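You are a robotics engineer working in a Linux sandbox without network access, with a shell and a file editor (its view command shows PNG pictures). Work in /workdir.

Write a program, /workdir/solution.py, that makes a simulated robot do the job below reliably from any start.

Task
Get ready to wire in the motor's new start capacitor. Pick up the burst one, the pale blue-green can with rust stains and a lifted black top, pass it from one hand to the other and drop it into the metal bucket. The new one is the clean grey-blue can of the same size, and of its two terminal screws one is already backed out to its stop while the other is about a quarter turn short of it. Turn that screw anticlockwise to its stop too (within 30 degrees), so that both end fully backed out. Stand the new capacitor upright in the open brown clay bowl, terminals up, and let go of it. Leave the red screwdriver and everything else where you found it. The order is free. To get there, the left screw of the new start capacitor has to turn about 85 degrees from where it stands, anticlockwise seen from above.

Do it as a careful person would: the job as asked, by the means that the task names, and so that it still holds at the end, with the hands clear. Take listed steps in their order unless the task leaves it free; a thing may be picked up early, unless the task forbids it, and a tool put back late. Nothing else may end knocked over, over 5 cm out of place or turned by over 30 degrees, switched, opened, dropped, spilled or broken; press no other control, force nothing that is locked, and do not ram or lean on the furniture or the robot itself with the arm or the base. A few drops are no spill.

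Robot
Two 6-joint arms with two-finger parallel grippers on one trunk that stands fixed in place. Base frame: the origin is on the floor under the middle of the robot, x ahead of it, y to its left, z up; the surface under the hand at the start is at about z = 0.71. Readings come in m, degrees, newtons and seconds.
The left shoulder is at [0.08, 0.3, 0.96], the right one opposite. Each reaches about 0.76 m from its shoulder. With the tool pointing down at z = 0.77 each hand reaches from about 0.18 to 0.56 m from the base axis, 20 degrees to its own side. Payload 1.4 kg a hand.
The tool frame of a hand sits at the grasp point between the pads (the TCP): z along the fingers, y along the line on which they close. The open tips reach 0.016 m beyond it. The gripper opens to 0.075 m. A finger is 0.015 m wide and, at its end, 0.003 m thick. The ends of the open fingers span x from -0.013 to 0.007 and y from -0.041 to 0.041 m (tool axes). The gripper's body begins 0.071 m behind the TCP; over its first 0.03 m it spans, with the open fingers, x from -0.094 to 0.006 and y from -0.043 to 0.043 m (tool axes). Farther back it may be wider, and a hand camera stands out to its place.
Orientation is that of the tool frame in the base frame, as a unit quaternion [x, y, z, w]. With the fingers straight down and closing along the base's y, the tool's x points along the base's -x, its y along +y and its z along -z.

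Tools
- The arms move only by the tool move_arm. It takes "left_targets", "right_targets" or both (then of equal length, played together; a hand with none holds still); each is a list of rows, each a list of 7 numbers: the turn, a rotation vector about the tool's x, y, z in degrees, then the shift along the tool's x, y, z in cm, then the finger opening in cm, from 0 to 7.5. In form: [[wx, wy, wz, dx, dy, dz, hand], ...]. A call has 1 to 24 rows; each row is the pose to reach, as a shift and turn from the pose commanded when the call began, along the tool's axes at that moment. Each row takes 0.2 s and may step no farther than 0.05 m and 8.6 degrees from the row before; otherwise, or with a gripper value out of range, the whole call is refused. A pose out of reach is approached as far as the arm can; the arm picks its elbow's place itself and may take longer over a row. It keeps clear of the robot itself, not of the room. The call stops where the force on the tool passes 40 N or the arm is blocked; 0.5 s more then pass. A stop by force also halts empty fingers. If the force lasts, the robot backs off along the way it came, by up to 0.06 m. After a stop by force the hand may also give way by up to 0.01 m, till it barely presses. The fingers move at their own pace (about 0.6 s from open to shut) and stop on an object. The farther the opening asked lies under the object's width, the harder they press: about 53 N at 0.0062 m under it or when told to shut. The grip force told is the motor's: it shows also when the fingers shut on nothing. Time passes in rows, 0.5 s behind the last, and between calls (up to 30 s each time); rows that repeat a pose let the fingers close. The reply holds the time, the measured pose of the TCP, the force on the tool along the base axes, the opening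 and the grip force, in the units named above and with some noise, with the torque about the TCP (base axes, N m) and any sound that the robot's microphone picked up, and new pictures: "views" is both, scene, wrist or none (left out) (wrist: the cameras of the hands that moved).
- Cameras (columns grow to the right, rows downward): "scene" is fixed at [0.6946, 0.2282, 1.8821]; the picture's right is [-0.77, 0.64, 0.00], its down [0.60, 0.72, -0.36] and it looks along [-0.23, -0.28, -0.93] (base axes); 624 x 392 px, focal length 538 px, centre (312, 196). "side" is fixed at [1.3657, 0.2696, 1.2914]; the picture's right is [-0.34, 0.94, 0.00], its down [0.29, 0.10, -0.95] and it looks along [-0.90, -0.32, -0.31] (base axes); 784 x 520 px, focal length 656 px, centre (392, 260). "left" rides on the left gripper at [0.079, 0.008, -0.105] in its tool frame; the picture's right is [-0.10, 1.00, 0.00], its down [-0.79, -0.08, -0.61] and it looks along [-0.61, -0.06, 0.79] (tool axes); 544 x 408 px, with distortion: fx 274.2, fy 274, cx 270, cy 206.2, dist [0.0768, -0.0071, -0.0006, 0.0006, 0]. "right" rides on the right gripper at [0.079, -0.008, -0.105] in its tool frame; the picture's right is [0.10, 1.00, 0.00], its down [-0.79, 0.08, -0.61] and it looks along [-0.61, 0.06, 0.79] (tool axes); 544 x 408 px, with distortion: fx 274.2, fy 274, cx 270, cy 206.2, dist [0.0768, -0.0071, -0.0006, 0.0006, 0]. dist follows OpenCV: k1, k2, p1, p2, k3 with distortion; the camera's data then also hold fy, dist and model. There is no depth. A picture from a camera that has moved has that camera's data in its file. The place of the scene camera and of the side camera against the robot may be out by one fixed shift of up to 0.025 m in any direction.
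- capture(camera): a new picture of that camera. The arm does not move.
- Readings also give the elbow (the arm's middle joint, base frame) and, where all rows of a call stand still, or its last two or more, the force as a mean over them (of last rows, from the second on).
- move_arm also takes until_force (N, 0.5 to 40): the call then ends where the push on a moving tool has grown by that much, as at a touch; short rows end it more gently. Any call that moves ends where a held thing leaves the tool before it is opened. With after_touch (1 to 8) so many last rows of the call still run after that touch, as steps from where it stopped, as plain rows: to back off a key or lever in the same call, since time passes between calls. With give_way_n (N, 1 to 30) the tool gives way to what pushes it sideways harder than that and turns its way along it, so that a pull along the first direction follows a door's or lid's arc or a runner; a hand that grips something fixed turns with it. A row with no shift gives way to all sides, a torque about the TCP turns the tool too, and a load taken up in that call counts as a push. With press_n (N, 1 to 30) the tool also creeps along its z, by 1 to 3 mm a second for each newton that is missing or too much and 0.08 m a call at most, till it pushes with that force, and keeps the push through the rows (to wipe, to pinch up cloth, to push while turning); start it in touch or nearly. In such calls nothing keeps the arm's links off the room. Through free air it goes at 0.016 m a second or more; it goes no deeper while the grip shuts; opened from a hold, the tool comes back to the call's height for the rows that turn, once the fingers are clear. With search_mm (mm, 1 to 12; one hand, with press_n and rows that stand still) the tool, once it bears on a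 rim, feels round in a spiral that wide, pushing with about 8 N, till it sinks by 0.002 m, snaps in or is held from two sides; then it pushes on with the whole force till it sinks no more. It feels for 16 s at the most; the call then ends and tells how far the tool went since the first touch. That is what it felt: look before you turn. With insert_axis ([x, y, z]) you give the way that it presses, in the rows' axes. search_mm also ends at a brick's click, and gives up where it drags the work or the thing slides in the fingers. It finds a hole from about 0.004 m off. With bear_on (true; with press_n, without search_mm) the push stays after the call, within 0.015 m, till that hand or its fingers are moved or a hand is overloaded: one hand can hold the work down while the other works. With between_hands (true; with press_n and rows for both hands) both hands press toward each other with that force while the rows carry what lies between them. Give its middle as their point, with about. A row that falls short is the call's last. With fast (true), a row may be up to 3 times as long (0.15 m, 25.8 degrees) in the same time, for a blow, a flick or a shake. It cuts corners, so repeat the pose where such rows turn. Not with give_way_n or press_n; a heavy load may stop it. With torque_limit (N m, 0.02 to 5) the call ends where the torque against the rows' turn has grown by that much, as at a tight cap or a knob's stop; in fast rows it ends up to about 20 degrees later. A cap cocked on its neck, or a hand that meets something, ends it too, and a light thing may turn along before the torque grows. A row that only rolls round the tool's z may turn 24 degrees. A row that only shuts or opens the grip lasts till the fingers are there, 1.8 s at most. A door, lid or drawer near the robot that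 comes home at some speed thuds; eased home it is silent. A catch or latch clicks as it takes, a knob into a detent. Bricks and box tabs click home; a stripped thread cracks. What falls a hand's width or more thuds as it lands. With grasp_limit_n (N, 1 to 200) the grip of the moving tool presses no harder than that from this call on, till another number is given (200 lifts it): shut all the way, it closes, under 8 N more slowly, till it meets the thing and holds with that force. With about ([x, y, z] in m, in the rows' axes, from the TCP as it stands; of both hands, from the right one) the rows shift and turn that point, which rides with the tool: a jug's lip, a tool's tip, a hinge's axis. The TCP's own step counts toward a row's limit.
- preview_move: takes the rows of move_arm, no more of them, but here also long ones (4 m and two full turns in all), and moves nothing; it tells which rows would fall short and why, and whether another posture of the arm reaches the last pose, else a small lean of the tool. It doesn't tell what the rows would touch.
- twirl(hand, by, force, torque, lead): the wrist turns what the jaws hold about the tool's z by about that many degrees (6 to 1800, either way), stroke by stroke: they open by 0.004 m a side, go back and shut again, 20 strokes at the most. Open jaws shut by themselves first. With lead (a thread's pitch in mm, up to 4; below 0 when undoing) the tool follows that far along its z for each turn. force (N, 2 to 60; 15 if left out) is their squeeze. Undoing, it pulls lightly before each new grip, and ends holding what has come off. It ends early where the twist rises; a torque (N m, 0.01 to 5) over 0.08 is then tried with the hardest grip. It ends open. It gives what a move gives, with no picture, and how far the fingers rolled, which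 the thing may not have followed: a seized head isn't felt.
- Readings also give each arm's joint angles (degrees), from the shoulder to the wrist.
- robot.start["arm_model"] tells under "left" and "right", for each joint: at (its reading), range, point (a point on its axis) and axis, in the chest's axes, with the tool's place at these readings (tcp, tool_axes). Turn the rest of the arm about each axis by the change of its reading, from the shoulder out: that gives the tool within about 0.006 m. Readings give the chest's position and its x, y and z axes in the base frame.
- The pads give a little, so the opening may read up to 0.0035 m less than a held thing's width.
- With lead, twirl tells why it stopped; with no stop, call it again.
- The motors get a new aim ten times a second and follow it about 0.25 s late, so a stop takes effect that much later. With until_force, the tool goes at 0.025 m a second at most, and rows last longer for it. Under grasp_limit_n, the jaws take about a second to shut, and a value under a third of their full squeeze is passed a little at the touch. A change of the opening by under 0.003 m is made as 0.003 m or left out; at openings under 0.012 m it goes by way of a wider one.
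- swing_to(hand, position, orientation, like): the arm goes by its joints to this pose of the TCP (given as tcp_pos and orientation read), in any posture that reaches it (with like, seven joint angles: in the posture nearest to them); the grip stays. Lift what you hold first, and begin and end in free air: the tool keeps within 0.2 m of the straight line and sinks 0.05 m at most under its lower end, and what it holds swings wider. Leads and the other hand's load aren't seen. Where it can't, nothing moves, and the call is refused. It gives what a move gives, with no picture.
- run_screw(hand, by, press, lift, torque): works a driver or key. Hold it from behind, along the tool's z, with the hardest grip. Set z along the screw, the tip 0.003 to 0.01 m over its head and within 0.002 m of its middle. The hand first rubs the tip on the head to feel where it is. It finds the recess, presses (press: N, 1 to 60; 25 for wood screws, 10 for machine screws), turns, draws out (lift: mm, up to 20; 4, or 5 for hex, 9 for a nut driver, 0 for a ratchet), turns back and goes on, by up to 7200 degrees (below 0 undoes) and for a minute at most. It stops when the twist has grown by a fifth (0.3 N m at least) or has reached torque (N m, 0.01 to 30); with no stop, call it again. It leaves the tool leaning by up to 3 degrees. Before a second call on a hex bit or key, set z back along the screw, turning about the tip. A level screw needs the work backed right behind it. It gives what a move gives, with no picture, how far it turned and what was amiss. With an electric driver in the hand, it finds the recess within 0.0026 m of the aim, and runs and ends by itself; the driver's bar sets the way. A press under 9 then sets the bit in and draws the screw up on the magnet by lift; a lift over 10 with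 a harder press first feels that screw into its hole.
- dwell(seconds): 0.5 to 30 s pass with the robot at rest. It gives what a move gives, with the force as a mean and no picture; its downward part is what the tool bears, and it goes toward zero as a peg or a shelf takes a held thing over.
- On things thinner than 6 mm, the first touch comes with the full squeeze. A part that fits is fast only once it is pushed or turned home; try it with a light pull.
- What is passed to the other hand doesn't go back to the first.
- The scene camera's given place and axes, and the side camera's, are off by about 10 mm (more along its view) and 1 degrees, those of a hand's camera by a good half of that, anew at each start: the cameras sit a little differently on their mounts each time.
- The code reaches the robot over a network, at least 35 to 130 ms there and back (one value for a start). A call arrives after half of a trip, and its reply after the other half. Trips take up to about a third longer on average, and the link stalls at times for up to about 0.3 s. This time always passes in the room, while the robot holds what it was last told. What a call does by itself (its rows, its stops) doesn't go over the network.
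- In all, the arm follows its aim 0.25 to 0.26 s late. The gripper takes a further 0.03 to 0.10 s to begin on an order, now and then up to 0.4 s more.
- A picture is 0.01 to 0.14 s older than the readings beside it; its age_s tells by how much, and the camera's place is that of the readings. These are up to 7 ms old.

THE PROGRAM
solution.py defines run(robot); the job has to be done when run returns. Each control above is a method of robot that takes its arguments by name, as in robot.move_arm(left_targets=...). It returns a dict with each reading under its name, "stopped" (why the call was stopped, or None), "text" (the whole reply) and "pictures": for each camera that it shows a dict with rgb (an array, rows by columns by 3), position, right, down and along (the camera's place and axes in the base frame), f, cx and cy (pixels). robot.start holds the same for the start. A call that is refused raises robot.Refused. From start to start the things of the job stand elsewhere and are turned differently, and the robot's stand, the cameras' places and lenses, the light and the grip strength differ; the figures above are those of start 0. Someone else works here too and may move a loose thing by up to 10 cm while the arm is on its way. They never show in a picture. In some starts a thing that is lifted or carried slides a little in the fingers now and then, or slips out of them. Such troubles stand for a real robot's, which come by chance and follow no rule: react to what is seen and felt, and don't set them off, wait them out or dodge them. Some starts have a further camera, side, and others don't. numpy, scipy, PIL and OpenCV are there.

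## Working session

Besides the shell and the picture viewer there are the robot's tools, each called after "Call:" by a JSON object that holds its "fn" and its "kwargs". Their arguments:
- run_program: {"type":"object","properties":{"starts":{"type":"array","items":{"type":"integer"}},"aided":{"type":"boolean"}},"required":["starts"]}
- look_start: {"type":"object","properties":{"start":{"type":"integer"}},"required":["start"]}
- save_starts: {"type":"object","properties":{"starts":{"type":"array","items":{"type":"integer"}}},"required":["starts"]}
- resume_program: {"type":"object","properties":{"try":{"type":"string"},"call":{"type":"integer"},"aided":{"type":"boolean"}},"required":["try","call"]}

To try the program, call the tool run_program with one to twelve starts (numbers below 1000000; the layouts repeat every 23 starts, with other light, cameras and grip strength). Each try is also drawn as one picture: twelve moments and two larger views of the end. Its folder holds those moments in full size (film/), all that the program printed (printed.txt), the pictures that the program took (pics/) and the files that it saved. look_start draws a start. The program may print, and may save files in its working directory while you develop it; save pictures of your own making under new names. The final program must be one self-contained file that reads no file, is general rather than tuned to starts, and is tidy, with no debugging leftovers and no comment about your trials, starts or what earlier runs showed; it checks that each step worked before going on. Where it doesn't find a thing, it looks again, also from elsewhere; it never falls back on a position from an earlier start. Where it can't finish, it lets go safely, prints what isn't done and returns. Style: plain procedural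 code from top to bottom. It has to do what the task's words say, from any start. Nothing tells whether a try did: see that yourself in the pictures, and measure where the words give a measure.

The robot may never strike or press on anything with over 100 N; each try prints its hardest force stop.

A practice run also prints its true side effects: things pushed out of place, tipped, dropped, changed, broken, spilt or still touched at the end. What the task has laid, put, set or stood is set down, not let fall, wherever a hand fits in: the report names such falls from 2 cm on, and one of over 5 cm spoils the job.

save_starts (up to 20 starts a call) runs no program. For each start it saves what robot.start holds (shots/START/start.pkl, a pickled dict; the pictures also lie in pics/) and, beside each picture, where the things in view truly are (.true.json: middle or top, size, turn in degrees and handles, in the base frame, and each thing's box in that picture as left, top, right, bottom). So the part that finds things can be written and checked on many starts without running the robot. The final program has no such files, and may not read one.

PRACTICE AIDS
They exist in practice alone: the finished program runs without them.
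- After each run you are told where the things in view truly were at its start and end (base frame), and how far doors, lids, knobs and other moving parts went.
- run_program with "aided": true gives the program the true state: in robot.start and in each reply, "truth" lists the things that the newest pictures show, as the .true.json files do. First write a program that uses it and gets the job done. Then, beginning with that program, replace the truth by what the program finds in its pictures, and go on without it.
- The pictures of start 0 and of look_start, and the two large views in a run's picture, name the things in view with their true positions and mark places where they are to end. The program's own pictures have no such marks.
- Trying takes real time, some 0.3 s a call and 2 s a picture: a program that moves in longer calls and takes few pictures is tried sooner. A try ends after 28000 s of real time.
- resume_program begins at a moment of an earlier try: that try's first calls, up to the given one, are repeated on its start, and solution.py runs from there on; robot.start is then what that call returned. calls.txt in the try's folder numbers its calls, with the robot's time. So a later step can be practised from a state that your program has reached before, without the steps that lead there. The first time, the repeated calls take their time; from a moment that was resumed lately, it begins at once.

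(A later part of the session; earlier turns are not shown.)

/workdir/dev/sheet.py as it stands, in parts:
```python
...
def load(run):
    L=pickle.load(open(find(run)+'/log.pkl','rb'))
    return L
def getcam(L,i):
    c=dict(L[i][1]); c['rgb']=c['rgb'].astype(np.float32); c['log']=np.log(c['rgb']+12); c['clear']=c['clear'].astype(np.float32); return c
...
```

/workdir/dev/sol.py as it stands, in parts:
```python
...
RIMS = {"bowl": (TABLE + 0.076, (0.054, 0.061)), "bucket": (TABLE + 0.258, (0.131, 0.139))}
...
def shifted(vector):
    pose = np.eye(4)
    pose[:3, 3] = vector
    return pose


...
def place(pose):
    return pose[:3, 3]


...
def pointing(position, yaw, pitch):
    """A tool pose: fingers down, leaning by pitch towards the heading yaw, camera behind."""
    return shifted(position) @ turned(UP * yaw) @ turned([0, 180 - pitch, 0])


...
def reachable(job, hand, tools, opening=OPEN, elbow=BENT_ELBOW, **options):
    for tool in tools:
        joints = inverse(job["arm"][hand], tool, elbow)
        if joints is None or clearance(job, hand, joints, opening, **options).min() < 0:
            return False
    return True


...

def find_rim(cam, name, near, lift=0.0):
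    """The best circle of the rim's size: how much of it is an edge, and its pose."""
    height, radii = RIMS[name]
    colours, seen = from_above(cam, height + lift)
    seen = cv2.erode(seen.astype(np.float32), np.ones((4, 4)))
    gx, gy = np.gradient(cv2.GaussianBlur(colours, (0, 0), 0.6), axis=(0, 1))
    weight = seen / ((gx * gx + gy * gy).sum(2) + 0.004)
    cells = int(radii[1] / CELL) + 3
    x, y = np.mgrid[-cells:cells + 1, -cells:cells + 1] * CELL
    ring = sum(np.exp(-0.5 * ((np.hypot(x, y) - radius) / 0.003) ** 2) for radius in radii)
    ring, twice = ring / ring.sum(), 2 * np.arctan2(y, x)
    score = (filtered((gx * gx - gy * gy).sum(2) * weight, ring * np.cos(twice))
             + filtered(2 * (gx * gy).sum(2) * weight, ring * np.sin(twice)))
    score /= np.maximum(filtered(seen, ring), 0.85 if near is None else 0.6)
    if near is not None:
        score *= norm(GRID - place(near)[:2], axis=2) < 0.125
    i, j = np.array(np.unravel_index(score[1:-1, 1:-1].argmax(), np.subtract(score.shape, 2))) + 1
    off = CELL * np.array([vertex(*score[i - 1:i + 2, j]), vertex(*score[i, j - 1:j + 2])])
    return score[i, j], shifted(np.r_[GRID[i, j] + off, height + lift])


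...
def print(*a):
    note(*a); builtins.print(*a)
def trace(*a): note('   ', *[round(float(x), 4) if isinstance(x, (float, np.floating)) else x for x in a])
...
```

View /workdir/dev/m1.png

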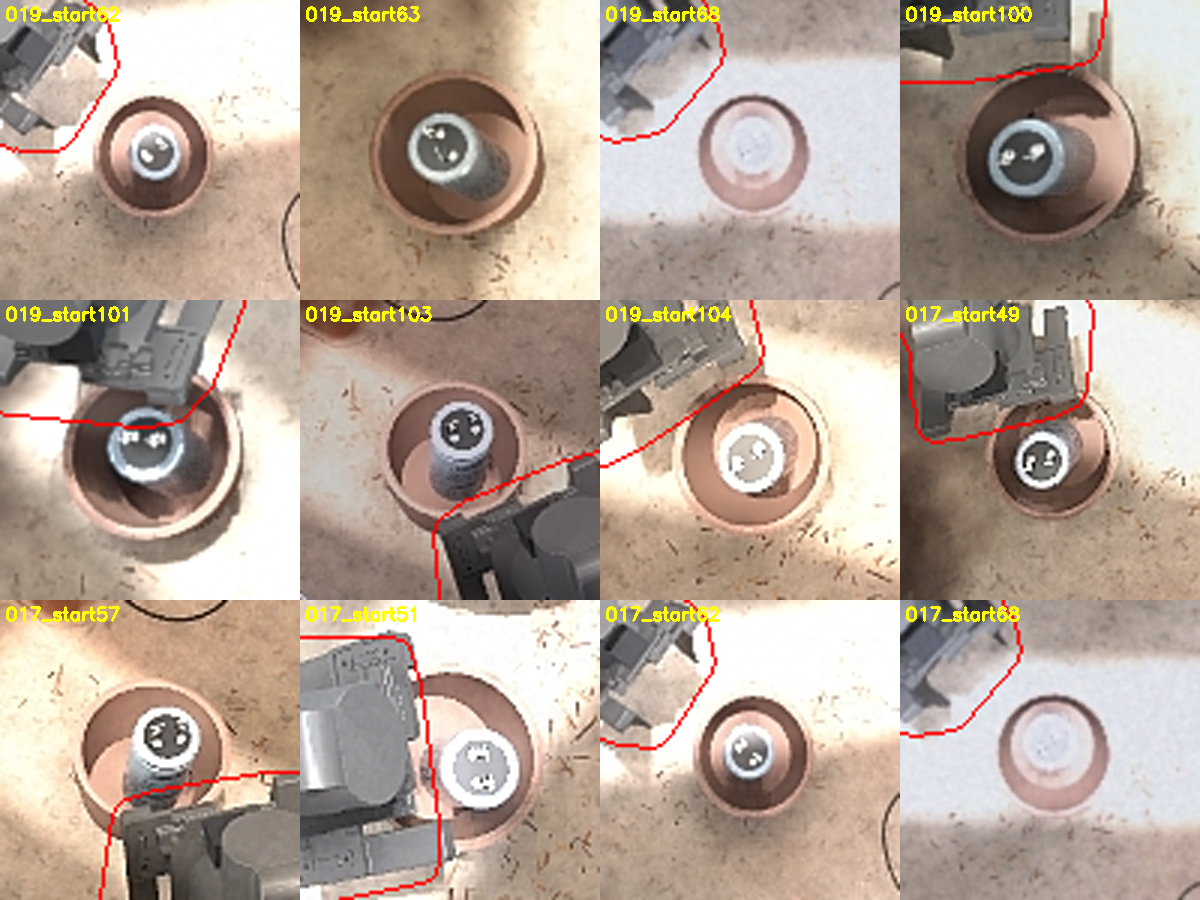

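```bash
cd /workdir/dev; cat > t7.py <<'EOF'
from sheet import *
import sol
from sol import *
np.set_printoptions(precision=3,suppress=True,linewidth=200)
S=pickle.load(open('stand.pkl','rb'))
def top(cam,bowl,radii,reach=0.05):
    RIMS['top']=(0.816,radii)
    import inspect
    src=inspect.getsource(sol.find_rim).replace('0.125',str(reach)); g=dict(vars(sol)); exec(src,g)
    sc,p=g['find_rim'](cam,'top',bowl); del RIMS['top']
    return round(float(sc),2),round(1000*norm((place(p)-place(bowl))[:2]))
R=[(0.018,0.025),(0.025,0.025),(0.017,0.017)]
for run,cam,job,hc,hj in S:
    b=job['seen']['bowl']; L=load(run)
    e=[i for i,x in enumerate(L) if x[0]=='scene' and 'bowl' in x[2]['seen']][2]
    print(run,[top(cam,b,r) for r in R],'empty',[top(getcam(L,e),b,r) for r in R],'hand',top(hc,b,R[0]))
EOF
python3 t7.py
```

```text
019_start62 [(0.61, 3), (0.66, 7), (0.61, 2)] empty [(0.44, 23), (0.5, 15), (0.41, 19)] hand (0.54, 29)
019_start63 [(0.77, 1), (0.87, 2), (0.65, 1)] empty [(0.33, 20), (0.38, 21), (0.29, 26)] hand (0.44, 4)
019_start68 [(0.31, 25), (0.37, 22), (0.26, 25)] empty [(0.27, 29), (0.33, 23), (0.25, 32)] hand (0.15, 47)
019_start100 [(0.74, 11), (0.81, 10), (0.59, 12)] empty [(0.38, 22), (0.4, 21), (0.41, 24)] hand (0.4, 37)
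019_start101 [(0.72, 3), (0.8, 3), (0.6, 3)] empty [(0.28, 11), (0.35, 13), (0.35, 34)] hand (0.39, 15)
019_start103 [(0.77, 9), (0.79, 7), (0.74, 9)] empty [(0.26, 22), (0.32, 23), (0.27, 33)] hand (0.14, 47)
019_start104 [(0.71, 1), (0.82, 2), (0.51, 2)] empty [(0.28, 23), (0.35, 11), (0.25, 28)] hand (0.18, 47)
017_start49 [(0.73, 4), (0.78, 4), (0.62, 5)] empty [(0.35, 33), (0.39, 36), (0.36, 31)] hand (0.44, 25)
017_start57 [(0.8, 8), (0.8, 9), (0.74, 7)] empty [(0.25, 46), (0.32, 45), (0.27, 37)] hand (0.14, 46)
017_start51 [(0.66, 17), (0.72, 16), (0.56, 18)] empty [(0.26, 11), (0.33, 14), (0.24, 31)] hand (0.53, 11)
017_start62 [(0.54, 5), (0.57, 7), (0.57, 4)] empty [(0.43, 16), (0.5, 16), (0.41, 19)] hand (0.51, 20)
017_start68 [(0.36, 24), (0.44, 22), (0.3, 29)] empty [(0.27, 28), (0.33, 23), (0.24, 31)] hand (0.15, 33)
```

```bash
cd /workdir/dev; cat > t8.py <<'EOF'
from sheet import *
from sol import *
L=load('019_start63'); job=L[30][2]; job['seen']={}
for z in (0.735,0.775):
  for r in (0.45,0.55,0.6,0.65,0.7,0.74,0.77):
    t=np.array([0.06+r,-0.3,z]); out=[]
    for pitch in (15,25,35,45,55):
        ds=[d for d in (0.12,0.16,0.2,0.24,0.28) if reachable(job,'right',[pointing(t,0,pitch)@shifted([(d-0.12)/3,0,-d])])]
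        out.append((pitch,ds[:1]))
    print(z,r,out)
# false patches
import sol,glob
rows=[]
sol.trace=lambda *a: rows.append(a)
for f in sorted(glob.glob('../runs/01[79]*/trace.txt')+glob.glob('../runs/017*/printed.txt')):
    import re
    P=[]
    for l in open(f):
        m=re.match(r'\s+patch \[(.*)\] (\S+) (\S+) (\S+)',l)
        if m: P.append((*[float(x) for x in m.group(1).split()][:2],*[float(m.group(k)) for k in (2,3,4)]))
    P=np.array(P).reshape(-1,5); P=P[(P[:,2]>0.6)&(P[:,3]>0.12)]
    true=(P[:,0]<0.66)&(np.abs(P[:,1])<0.33)
    if len(P): print(f[8:20],'true',true.sum(),P[true,2].min().round(2),P[true,4].min().round(3),'false',sorted(set(map(tuple,P[~true].round(2).tolist())),key=lambda p:-p[2])[:3])
EOF
python3 t8.py
```

```text
0.735 0.45 [(15, [0.12]), (25, [0.12]), (35, [0.12]), (45, [0.12]), (55, [0.12])]
0.735 0.55 [(15, [0.12]), (25, [0.12]), (35, [0.12]), (45, [0.12]), (55, [0.12])]
0.735 0.6 [(15, []), (25, [0.12]), (35, [0.12]), (45, [0.12]), (55, [0.12])]
0.735 0.65 [(15, []), (25, [0.16]), (35, [0.12]), (45, [0.12]), (55, [0.12])]
0.735 0.7 [(15, []), (25, []), (35, [0.16]), (45, [0.12]), (55, [0.12])]
0.735 0.74 [(15, []), (25, []), (35, [0.2]), (45, [0.12]), (55, [0.12])]
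0.735 0.77 [(15, []), (25, []), (35, [0.24]), (45, [0.16]), (55, [0.12])]
0.775 0.45 [(15, [0.12]), (25, [0.12]), (35, [0.12]), (45, [0.12]), (55, [0.12])]
0.775 0.55 [(15, [0.12]), (25, [0.12]), (35, [0.12]), (45, [0.12]), (55, [0.12])]
0.775 0.6 [(15, []), (25, [0.12]), (35, [0.12]), (45, [0.12]), (55, [0.12])]
0.775 0.65 [(15, []), (25, [0.2]), (35, [0.12]), (45, [0.12]), (55, [0.12])]
0.775 0.7 [(15, []), (25, []), (35, [0.16]), (45, [0.12]), (55, [0.12])]
0.775 0.74 [(15, []), (25, []), (35, [0.24]), (45, [0.12]), (55, [0.12])]
0.775 0.77 [(15, []), (25, []), (35, [0.28]), (45, [0.16]), (55, [0.12])]
017_start49/ true 3 0.96 0.005 false [(0.79, -0.58, 0.72, 0.36, -0.01), (0.79, -0.58, 0.64, 0.37, -0.01)]
017_start51/ true 3 0.97 -0.005 false []
017_start57/ true 3 0.93 -0.002 false []
017_start62/ true 3 0.99 0.003 false []
017_start63/ true 2 0.96 0.004 false []
017_start68/ true 2 0.98 0.002 false []
019_start100 true 4 0.95 0.008 false []
019_start101 true 12 0.95 0.001 false [(0.76, -0.56, 0.81, 0.29, -0.01), (0.76, 0.43, 0.77, 0.28, -0.01), (0.76, -0.56, 0.76, 0.29, -0.01)]
019_start103 true 3 0.98 0.003 false []
019_start104 true 18 0.95 0.005 false [(0.76, -0.52, 0.8, 0.33, -0.02), (0.76, -0.52, 0.8, 0.34, -0.02), (0.76, -0.52, 0.79, 0.34, -0.02)]
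019_start62/ true 3 0.99 0.003 false []
019_start63/ true 5 0.94 0.004 false [(0.83, -0.24, 0.67, 0.23, 0.0), (0.83, -0.24, 0.66, 0.23, 0.0), (0.83, -0.24, 0.66, 0.24, 0.0)]
019_start68/ true 3 0.98 -0.001 false []
```

```bash
cd /workdir; wc -l dev/src/*.py; cat dev/src/a.py
```

```text
  407 dev/src/a.py
  531 dev/src/b.py
  526 dev/src/c.py
   47 dev/src/dev.py
 1511 total
"""Bin the burst capacitor, back out the new one's left screw and stand the new one in the bowl.

Lengths are in metres and angles in degrees; poses are 4x4 matrices in the base frame.
A can's frame sits in the middle of its body: x towards the terminals, z through the label.
The dict `job` holds the robot, what it was last told and where things were last seen.
A step that fails one of its checks raises RuntimeError and is begun again.
"""

import base64
import itertools
import zlib

import cv2
import numpy as np
from numpy.linalg import inv, norm
from scipy.optimize import least_squares
from scipy.spatial.transform import Rotation

UP = np.array([0.0, 0.0, 1.0])
TABLE = 0.71
HANDS = ("left", "right")

# The things of the job.
CAN_RADIUS = 0.025
CAN_HALF = 0.0495
CAN_PROFILE = [(-CAN_HALF, 0.022), (-0.0465, 0.025), (0.0465, 0.025), (CAN_HALF, 0.0225)]
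LEFT_SCREW = np.array([0.064, 0.0095, 0.004])  # top of its head, in the can's frame
RIMS = {"bowl": (TABLE + 0.076, (0.054, 0.061)), "bucket": (TABLE + 0.258, (0.131, 0.139))}
BOWL_DEPTH = 0.067

# One of the two like blocks of print on the new can: 96 x 76 cells of 0.5 mm, two bits of ink each.
LABEL = (
@LABEL@
)
LABEL_CELL = 0.0005
LABEL_ARC = 0.0201  # radians round the can for each cell
LABEL_START = -0.043

# The hand, in its tool frame; a finger's y counts from its pad.
OPEN = 0.075
FINGERTIP = np.array([0.0065, 0.0015, 0.0155])
FINGER = np.array([
    [0.007, 0.0, 0.016], [-0.005, 0.003, 0.016], [0.007, 0.008, -0.006], [-0.03, 0.0, -0.015],
    [0.004, 0.02, -0.035], [0.003, 0.031, -0.06], [0.003, 0.0, -0.06], [-0.09, 0.0, -0.055],
    [-0.09, 0.02, -0.06]])
PALM = np.array([
    [0.006, 0.05, -0.1], [-0.094, 0.05, -0.1], [0.04, 0.005, -0.122], [0.068, 0.02, -0.112],
    [0.088, 0.02, -0.098], [0.098, 0.02, -0.118], [-0.02, 0.025, -0.18], [-0.07, 0.025, -0.18]])
PINCH = np.array([0.002, 0.0, 0.0128])  # where the top of a screw's head sits between the tips
WRIST = np.array([-0.044, 0.0, -0.1663])

# The arms: the joints that move, the links' lengths, and what a straight elbow reads.
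JOINTS = [0, 1, 3, 4, 5, 6]
SHOULDER = np.array([0.02, 0.0, 0.0409])
UPPER_ARM, FOREARM, WRIST_LINK = 0.264, 0.2523, 0.0737
ELBOW_SET = 13.76
# The least bend of an elbow: for a pose with reach to spare, for any planned one, for a correction.
EASY_ELBOW, BENT_ELBOW, STRAIGHT_ELBOW = 48, 28, 18
TRUNK = np.array([0.16, 0.2, 0.97])  # how far the robot's body goes ahead, sideways and up

# Places that suit the arms: where they wait, where the screw is turned, where the hands meet.
PARKING = {"left": ([0.24, 0.46, 1.06], 45, 25), "right": ([0.30, -0.42, 0.90], -25, 0)}
BARE_SPOTS = {"left": [(0.33, -0.02, 0.81), (0.31, -0.07, 0.8), (0.33, 0.03, 0.8), (0.35, -0.03, 0.86)],
              "right": [(0.32, -0.2, 0.82), (0.31, -0.1, 0.81), (0.31, -0.28, 0.81), (0.29, -0.2, 0.86)]}
WORK_SPOT = np.array([0.385, -0.19, TABLE + CAN_RADIUS])
WORK_YAW = 15
MEETINGS = [([0.435, -0.145, 0.815], 20), ([0.41, -0.19, 0.815], 12), ([0.43, -0.18, 0.85], 18)]
GIVING_ROLL, TAKING_ROLL = 35, -65  # the hands' leans round the can as it is passed
SCREW_YAW = -42  # the hand's heading against the can's as it takes the screw
TRIES = 10

GLARE = 5.55  # the log of the brightness from which colours are washed out

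# The bench as a grid, for looking at pictures from above.
CELL = 0.004
GRID = np.stack(np.meshgrid(np.arange(0.16, 1.0, CELL), np.arange(-0.62, 0.68, CELL),
                            indexing="ij"), -1)


# ---------------------------------------------------------------- geometry

def unit(vector):
    return vector / (norm(vector, axis=-1, keepdims=True) + 1e-12)


def shifted(vector):
    pose = np.eye(4)
    pose[:3, 3] = vector
    return pose


def turned(vector):
    pose = np.eye(4)
    pose[:3, :3] = cv2.Rodrigues(np.radians(np.array(vector, float)))[0]
    return pose


def frame(position, axes):
    """The pose with these x, y and z axes, made exactly square."""
    u, _, v = np.linalg.svd(np.array(axes, float).T)
    pose = shifted(position)
    pose[:3, :3] = u @ v
    return pose


def frame_along(position, x, roughly_z):
    y = unit(np.cross(roughly_z, x))
    return frame(position, [unit(x), y, np.cross(unit(x), y)])


def place(pose):
    return pose[:3, 3]


def apply(pose, points):
    return points @ pose[:3, :3].T + place(pose)


def turn_between(a, b):
    """The rotation vector from a to b, in a's axes."""
    return np.degrees(Rotation.from_matrix(a[:3, :3].T @ b[:3, :3]).as_rotvec())


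def turn_onto(a, b):
    """The least turn that lays direction a along direction b."""
    return turned(unit(np.cross(a, b)) * np.degrees(np.arctan2(norm(np.cross(a, b)), a @ b)))


def heading(vector):
    return np.degrees(np.arctan2(vector[1], vector[0]))


def wrapped(angle):
    return (angle + 180) % 360 - 180


def pointing(position, yaw, pitch):
    """A tool pose: fingers down, leaning by pitch towards the heading yaw, camera behind."""
    return shifted(position) @ turned(UP * yaw) @ turned([0, 180 - pitch, 0])


def lifted(pose, height):
    return shifted(UP * height) @ pose


def backed(tool, distance):
    return tool @ shifted([0, 0, -distance])


def circle(radius, count):
    """Points round the z axis."""
    angles = np.linspace(0, 2 * np.pi, count, endpoint=False)
    return radius * np.c_[np.cos(angles), np.sin(angles), np.zeros(count)]


def can_points(count):
    return np.concatenate([circle(r, count)[:, ::-1] + [x, 0, 0] for x, r in CAN_PROFILE])


def both_sides(points, opening=0.0):
    points = points + [0, opening / 2, 0]
    return np.array([points * [1, -1, 1], points])


# ---------------------------------------------------------------- the arms' reach

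def arm_model(start, hand):
    model = start["arm_model"][hand]
    chest = frame(start["chest position"], start["chest axes"])
    limits = np.array(model["range"], float)[JOINTS] + [3, -3]
    return {"at": np.array(model["at"])[JOINTS], "limits": limits,
            "points": apply(chest, np.array(model["point"])[JOINTS]),
            "axes": unit(np.array(model["axis"])[JOINTS]) @ chest[:3, :3].T,
            "tool": chest @ frame(model["tcp"], model["tool_axes"])}


def forward(arm, joints):
    """The tool's pose and each joint's point and axis at these angles."""
    pose, points, axes = np.eye(4), [], []
    for point, axis, angle in zip(arm["points"], arm["axes"], joints - arm["at"]):
        points.append(apply(pose, point))
        axes.append(pose[:3, :3] @ axis)
        turn = turned(axis * angle)
        turn[:3, 3] = point - turn[:3, :3] @ point
        pose = pose @ turn
    return pose @ arm["tool"], np.array(points), np.array(axes)


def inverse(arm, tool, elbow=BENT_ELBOW):
    """The joint angles that reach this pose with the elbow bent by at least so much, or None."""
    tool = shifted(-arm["points"][0]) @ tool
    swing = heading(apply(tool, WRIST))
    tool = turned(UP * -swing) @ tool
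    lean, yaw, roll = Rotation.from_matrix(tool[:3, :3]).as_euler("YXZ", degrees=True)
    x, _, z = apply(tool, WRIST) - WRIST_LINK * turned([0, lean, 0])[:3, 2] - SHOULDER
    cosine = (x * x + z * z - UPPER_ARM ** 2 - FOREARM ** 2) / (2 * UPPER_ARM * FOREARM)
    if abs(cosine) >= 1:
        return None
    sine, mirror = np.sqrt(1 - cosine ** 2), arm["axes"][0, 2]
    upper = heading([z, x]) - heading([UPPER_ARM + FOREARM * cosine, FOREARM * sine])
    bend = heading([cosine, sine]) + ELBOW_SET
    joints = wrapped(np.array([mirror * swing, upper, bend, lean - upper - bend,
                               90 + mirror * yaw, mirror * roll]))
    low, high = arm["limits"].T
    return joints if bend > elbow and (low < joints).all() and (joints < high).all() else None


def outwards(job, hand, point):
    """The level direction from the hand's shoulder to a point."""
    return unit((point - job["arm"][hand]["points"][0]) * [1, 1, 0])


def clearance(job, hand, joints, opening, load=None, targets=(), brush=0.0):
    """The room to spare between the arm, with its load, and each thing but its targets.

    The cans and the bowl, which give way, may be brushed by so much.
    """
    tool, links, _ = forward(job["arm"][hand], joints)
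    points = np.r_[both_sides(FINGER, opening).reshape(-1, 3), both_sides(PALM).reshape(-1, 3)]
    links = np.linspace(links[2:5], links[3:6], 5).reshape(-1, 3)
    girth = np.r_[np.zeros(len(points)), np.full(len(links), 0.04)]
    if load is not None:
        body = np.r_[can_points(8), [[0.072, 0, 0]]]
        points, girth = np.r_[apply(load, body), points], np.r_[np.full(len(body), -0.004), girth]
    points = np.r_[apply(tool, points), links]
    gaps = [points[:, 2] - TABLE - 0.003, (np.abs(points) - TRUNK).max(1)]
    for name, pose in job["seen"].items():
        if name in targets:
            continue
        local = apply(inv(pose), points)
        if name in RIMS:
            side = norm(local[:, :2], axis=1) - RIMS[name][1][1] - 0.1 * np.minimum(local[:, 2], 0)
            margin = 0.025 if name == "bucket" else 0.005 - brush
            gaps.append(np.maximum(side, local[:, 2]) - margin)
        else:
            local[:, 0] -= np.clip(local[:, 0], -0.04, 0.05)
            gaps.append(norm(local, axis=1) - CAN_RADIUS - 0.006 + brush)
    return (np.array(gaps) - girth).min(1)


def reachable(job, hand, tools, opening=OPEN, elbow=BENT_ELBOW, **options):
    for tool in tools:
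        joints = inverse(job["arm"][hand], tool, elbow)
        if joints is None or clearance(job, hand, joints, opening, **options).min() < 0:
            return False
    return True


def first_reachable(job, hand, tools, load=None):
    return next((tool for tool in tools if reachable(job, hand, [tool], load=load)), None)


# ---------------------------------------------------------------- moving

def tool_pose(job, hand):
    reply = job["reply"]
    axes = Rotation.from_quat(reply[hand + "_orientation"]).as_matrix().T
    return frame(reply[hand + "_tcp_pos"], axes)


def joint_angles(job, hand):
    return np.array(job["reply"][hand + "_joint angles"])[JOINTS]


def opening_of(job, hand):
    return job["reply"][hand + "_opening"]


def follow(job, hand, path, step=0.04, rest=1, **options):
    """Play straight lines through the poses of path, in rows no longer than step."""
    poses, last = [], job["aim"][hand]
    for target in path:
        if inverse(job["arm"][hand], target, STRAIGHT_ELBOW) is None:
            raise RuntimeError(f"a pose is out of the {hand} arm's reach")
        shift, spin = place(target) - place(last), turn_between(last, target)
        count = int(max(norm(shift) / step, norm(spin) / 8)) + 1
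        poses += [shifted(shift * k / count) @ last @ turned(spin * k / count)
                  for k in range(1, count + 1)]
        last = target
    poses += [last] * rest
    for first in range(0, len(poses), 24):
        aim, part = job["aim"][hand], poses[first:first + 24]
        rows = [np.r_[turn_between(aim, pose), 100 * place(inv(aim) @ pose),
                      100 * job["grip"][hand]].tolist() for pose in part]
        reply = job["reply"] = job["robot"].move_arm(**{hand + "_targets": rows}, **options)
        job["aim"][hand] = part[-1]
        if reply["stopped"] or "out of reach" in reply["text"]:
            job["aim"][hand] = tool_pose(job, hand)
            raise RuntimeError(reply["stopped"] or f"the {hand} arm fell short")
        if job["held"][hand] is not None and not holds_can(job, hand):
            raise RuntimeError(f"the can slipped out of the {hand} hand")


def within_reach(job, hand, pose):
    """The pose, drawn in a little towards the shoulder if the arm is too short for it."""
    for _ in range(12):
        if inverse(job["arm"][hand], pose, STRAIGHT_ELBOW) is not None:
            break
        pose = shifted(-0.002 * outwards(job, hand, place(pose))) @ pose
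    return pose


def corrected(job, hand, goal):
    """The pose to ask for so that the soft joints bring the tool to goal."""
    return within_reach(job, hand, job["aim"][hand] @ inv(tool_pose(job, hand)) @ goal)


def reach(job, hand, goal, step=0.02, tolerance=0.002):
    """Go straight to goal, then make up for the soft joints until the readings agree."""
    goal = within_reach(job, hand, goal)
    follow(job, hand, [goal], step)
    for _ in range(3):
        miss = norm(place(goal) - place(tool_pose(job, hand)))
        if not tolerance < miss < 0.035:
            break
        follow(job, hand, [corrected(job, hand, goal)], step, rest=2)
    if norm(place(goal) - place(tool_pose(job, hand))) > 0.015:
        raise RuntimeError(f"the {hand} hand was held back on its way")


def rise(job, hand, height):
    """Lift the hand straight up, as far as the arm allows."""
    for part in (1, 0.8, 0.6, 0.4, 0.2):
        goal = lifted(job["aim"][hand], height * part)
        if inverse(job["arm"][hand], goal, STRAIGHT_ELBOW) is not None:
            follow(job, hand, [goal], 0.02)
            return


def joint_path(corners):
    path = []
    for a, b in zip(corners, corners[1:]):
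        path += list(np.linspace(a, b, int(np.abs(b - a).max() / 5) + 2)[1:])
    return path


def travel(job, hand, goal):
    """Go to goal by the joints, over the shortest of some routes that clears everything."""
    arm, load = job["arm"][hand], job["held"][hand]

    def room(joints):
        return clearance(job, hand, joints, job["grip"][hand], load)

    def ways_up(joints):
        tool = forward(arm, joints)[0]
        ways = [inverse(arm, lifted(tool, height)) for height in (0.05, 0.12, 0.25)]
        ways += [np.array([joints[0], -5, 100, 10, 90, joints[5]])]
        return [[]] + [[way] for way in ways if way is not None]

    for _ in range(4):
        if np.delete(room(joint_angles(job, hand)), 1).min() > 0:
            break
        rise(job, hand, 0.04)
    start, end = inverse(arm, job["aim"][hand], 0), inverse(arm, goal)
    if start is None:
        start = joint_angles(job, hand)
    if end is None:
        raise RuntimeError(f"a pose is out of the {hand} arm's reach")
    routes = [joint_path([start, *a, *b, end]) for a in ways_up(start) for b in ways_up(end)]
    needed = np.minimum(np.minimum(room(start), room(end)) - 0.004, 0.025)
    for route in sorted(routes, key=len):
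        if all((room(joints) > needed).all() for joints in route):
            follow(job, hand, [forward(arm, joints)[0] for joints in route[:-1]] + [goal])
            return
    raise RuntimeError(f"no clear way for the {hand} arm")


def park(job, hand):
    spot = pointing(*PARKING[hand])
    if norm(place(spot) - place(job["aim"][hand])) > 0.01:
        travel(job, hand, spot)
        if norm(place(spot) - place(tool_pose(job, hand))) > 0.012 and job["held"][hand] is None:
            job["aim"][hand] = tool_pose(job, hand)


def set_grip(job, hand, opening, force=200):
    job["grip"][hand] = opening
    follow(job, hand, [], rest=6, grasp_limit_n=force)
    return opening_of(job, hand)


def holds_can(job, hand):
    return job["grip"][hand] == 0 and 0.043 < opening_of(job, hand) < 0.055


def let_go(job, hand, opening=OPEN):
    job["held"][hand] = None
    if set_grip(job, hand, opening) < opening - 0.005:
        raise RuntimeError(f"the {hand} hand didn't open")


def lower(job, hand, goal):
    """Lower the held can until the tool stops sinking: at goal, or above if the can has slid."""
    def height():
        return place(tool_pose(job, hand))[2] - place(goal)[2]

    stalled = 0.0
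    while height() > -0.02 and stalled < (0.01 if height() < 0.012 else 0.03):
        before = height()
        drop = np.clip(before - 0.008, 0.006, 0.02)
        above = job["aim"][hand] if stalled else corrected(job, hand, lifted(goal, before))
        follow(job, hand, [lifted(above, -drop)], 0.005, rest=2)
        stalled = stalled + drop if before - height() < 0.0015 else 0.0
    rested = stalled and height() < 0.032
    rise(job, hand, stalled)
    if not rested:
        raise RuntimeError("the can didn't come to rest at the height that it should")
```

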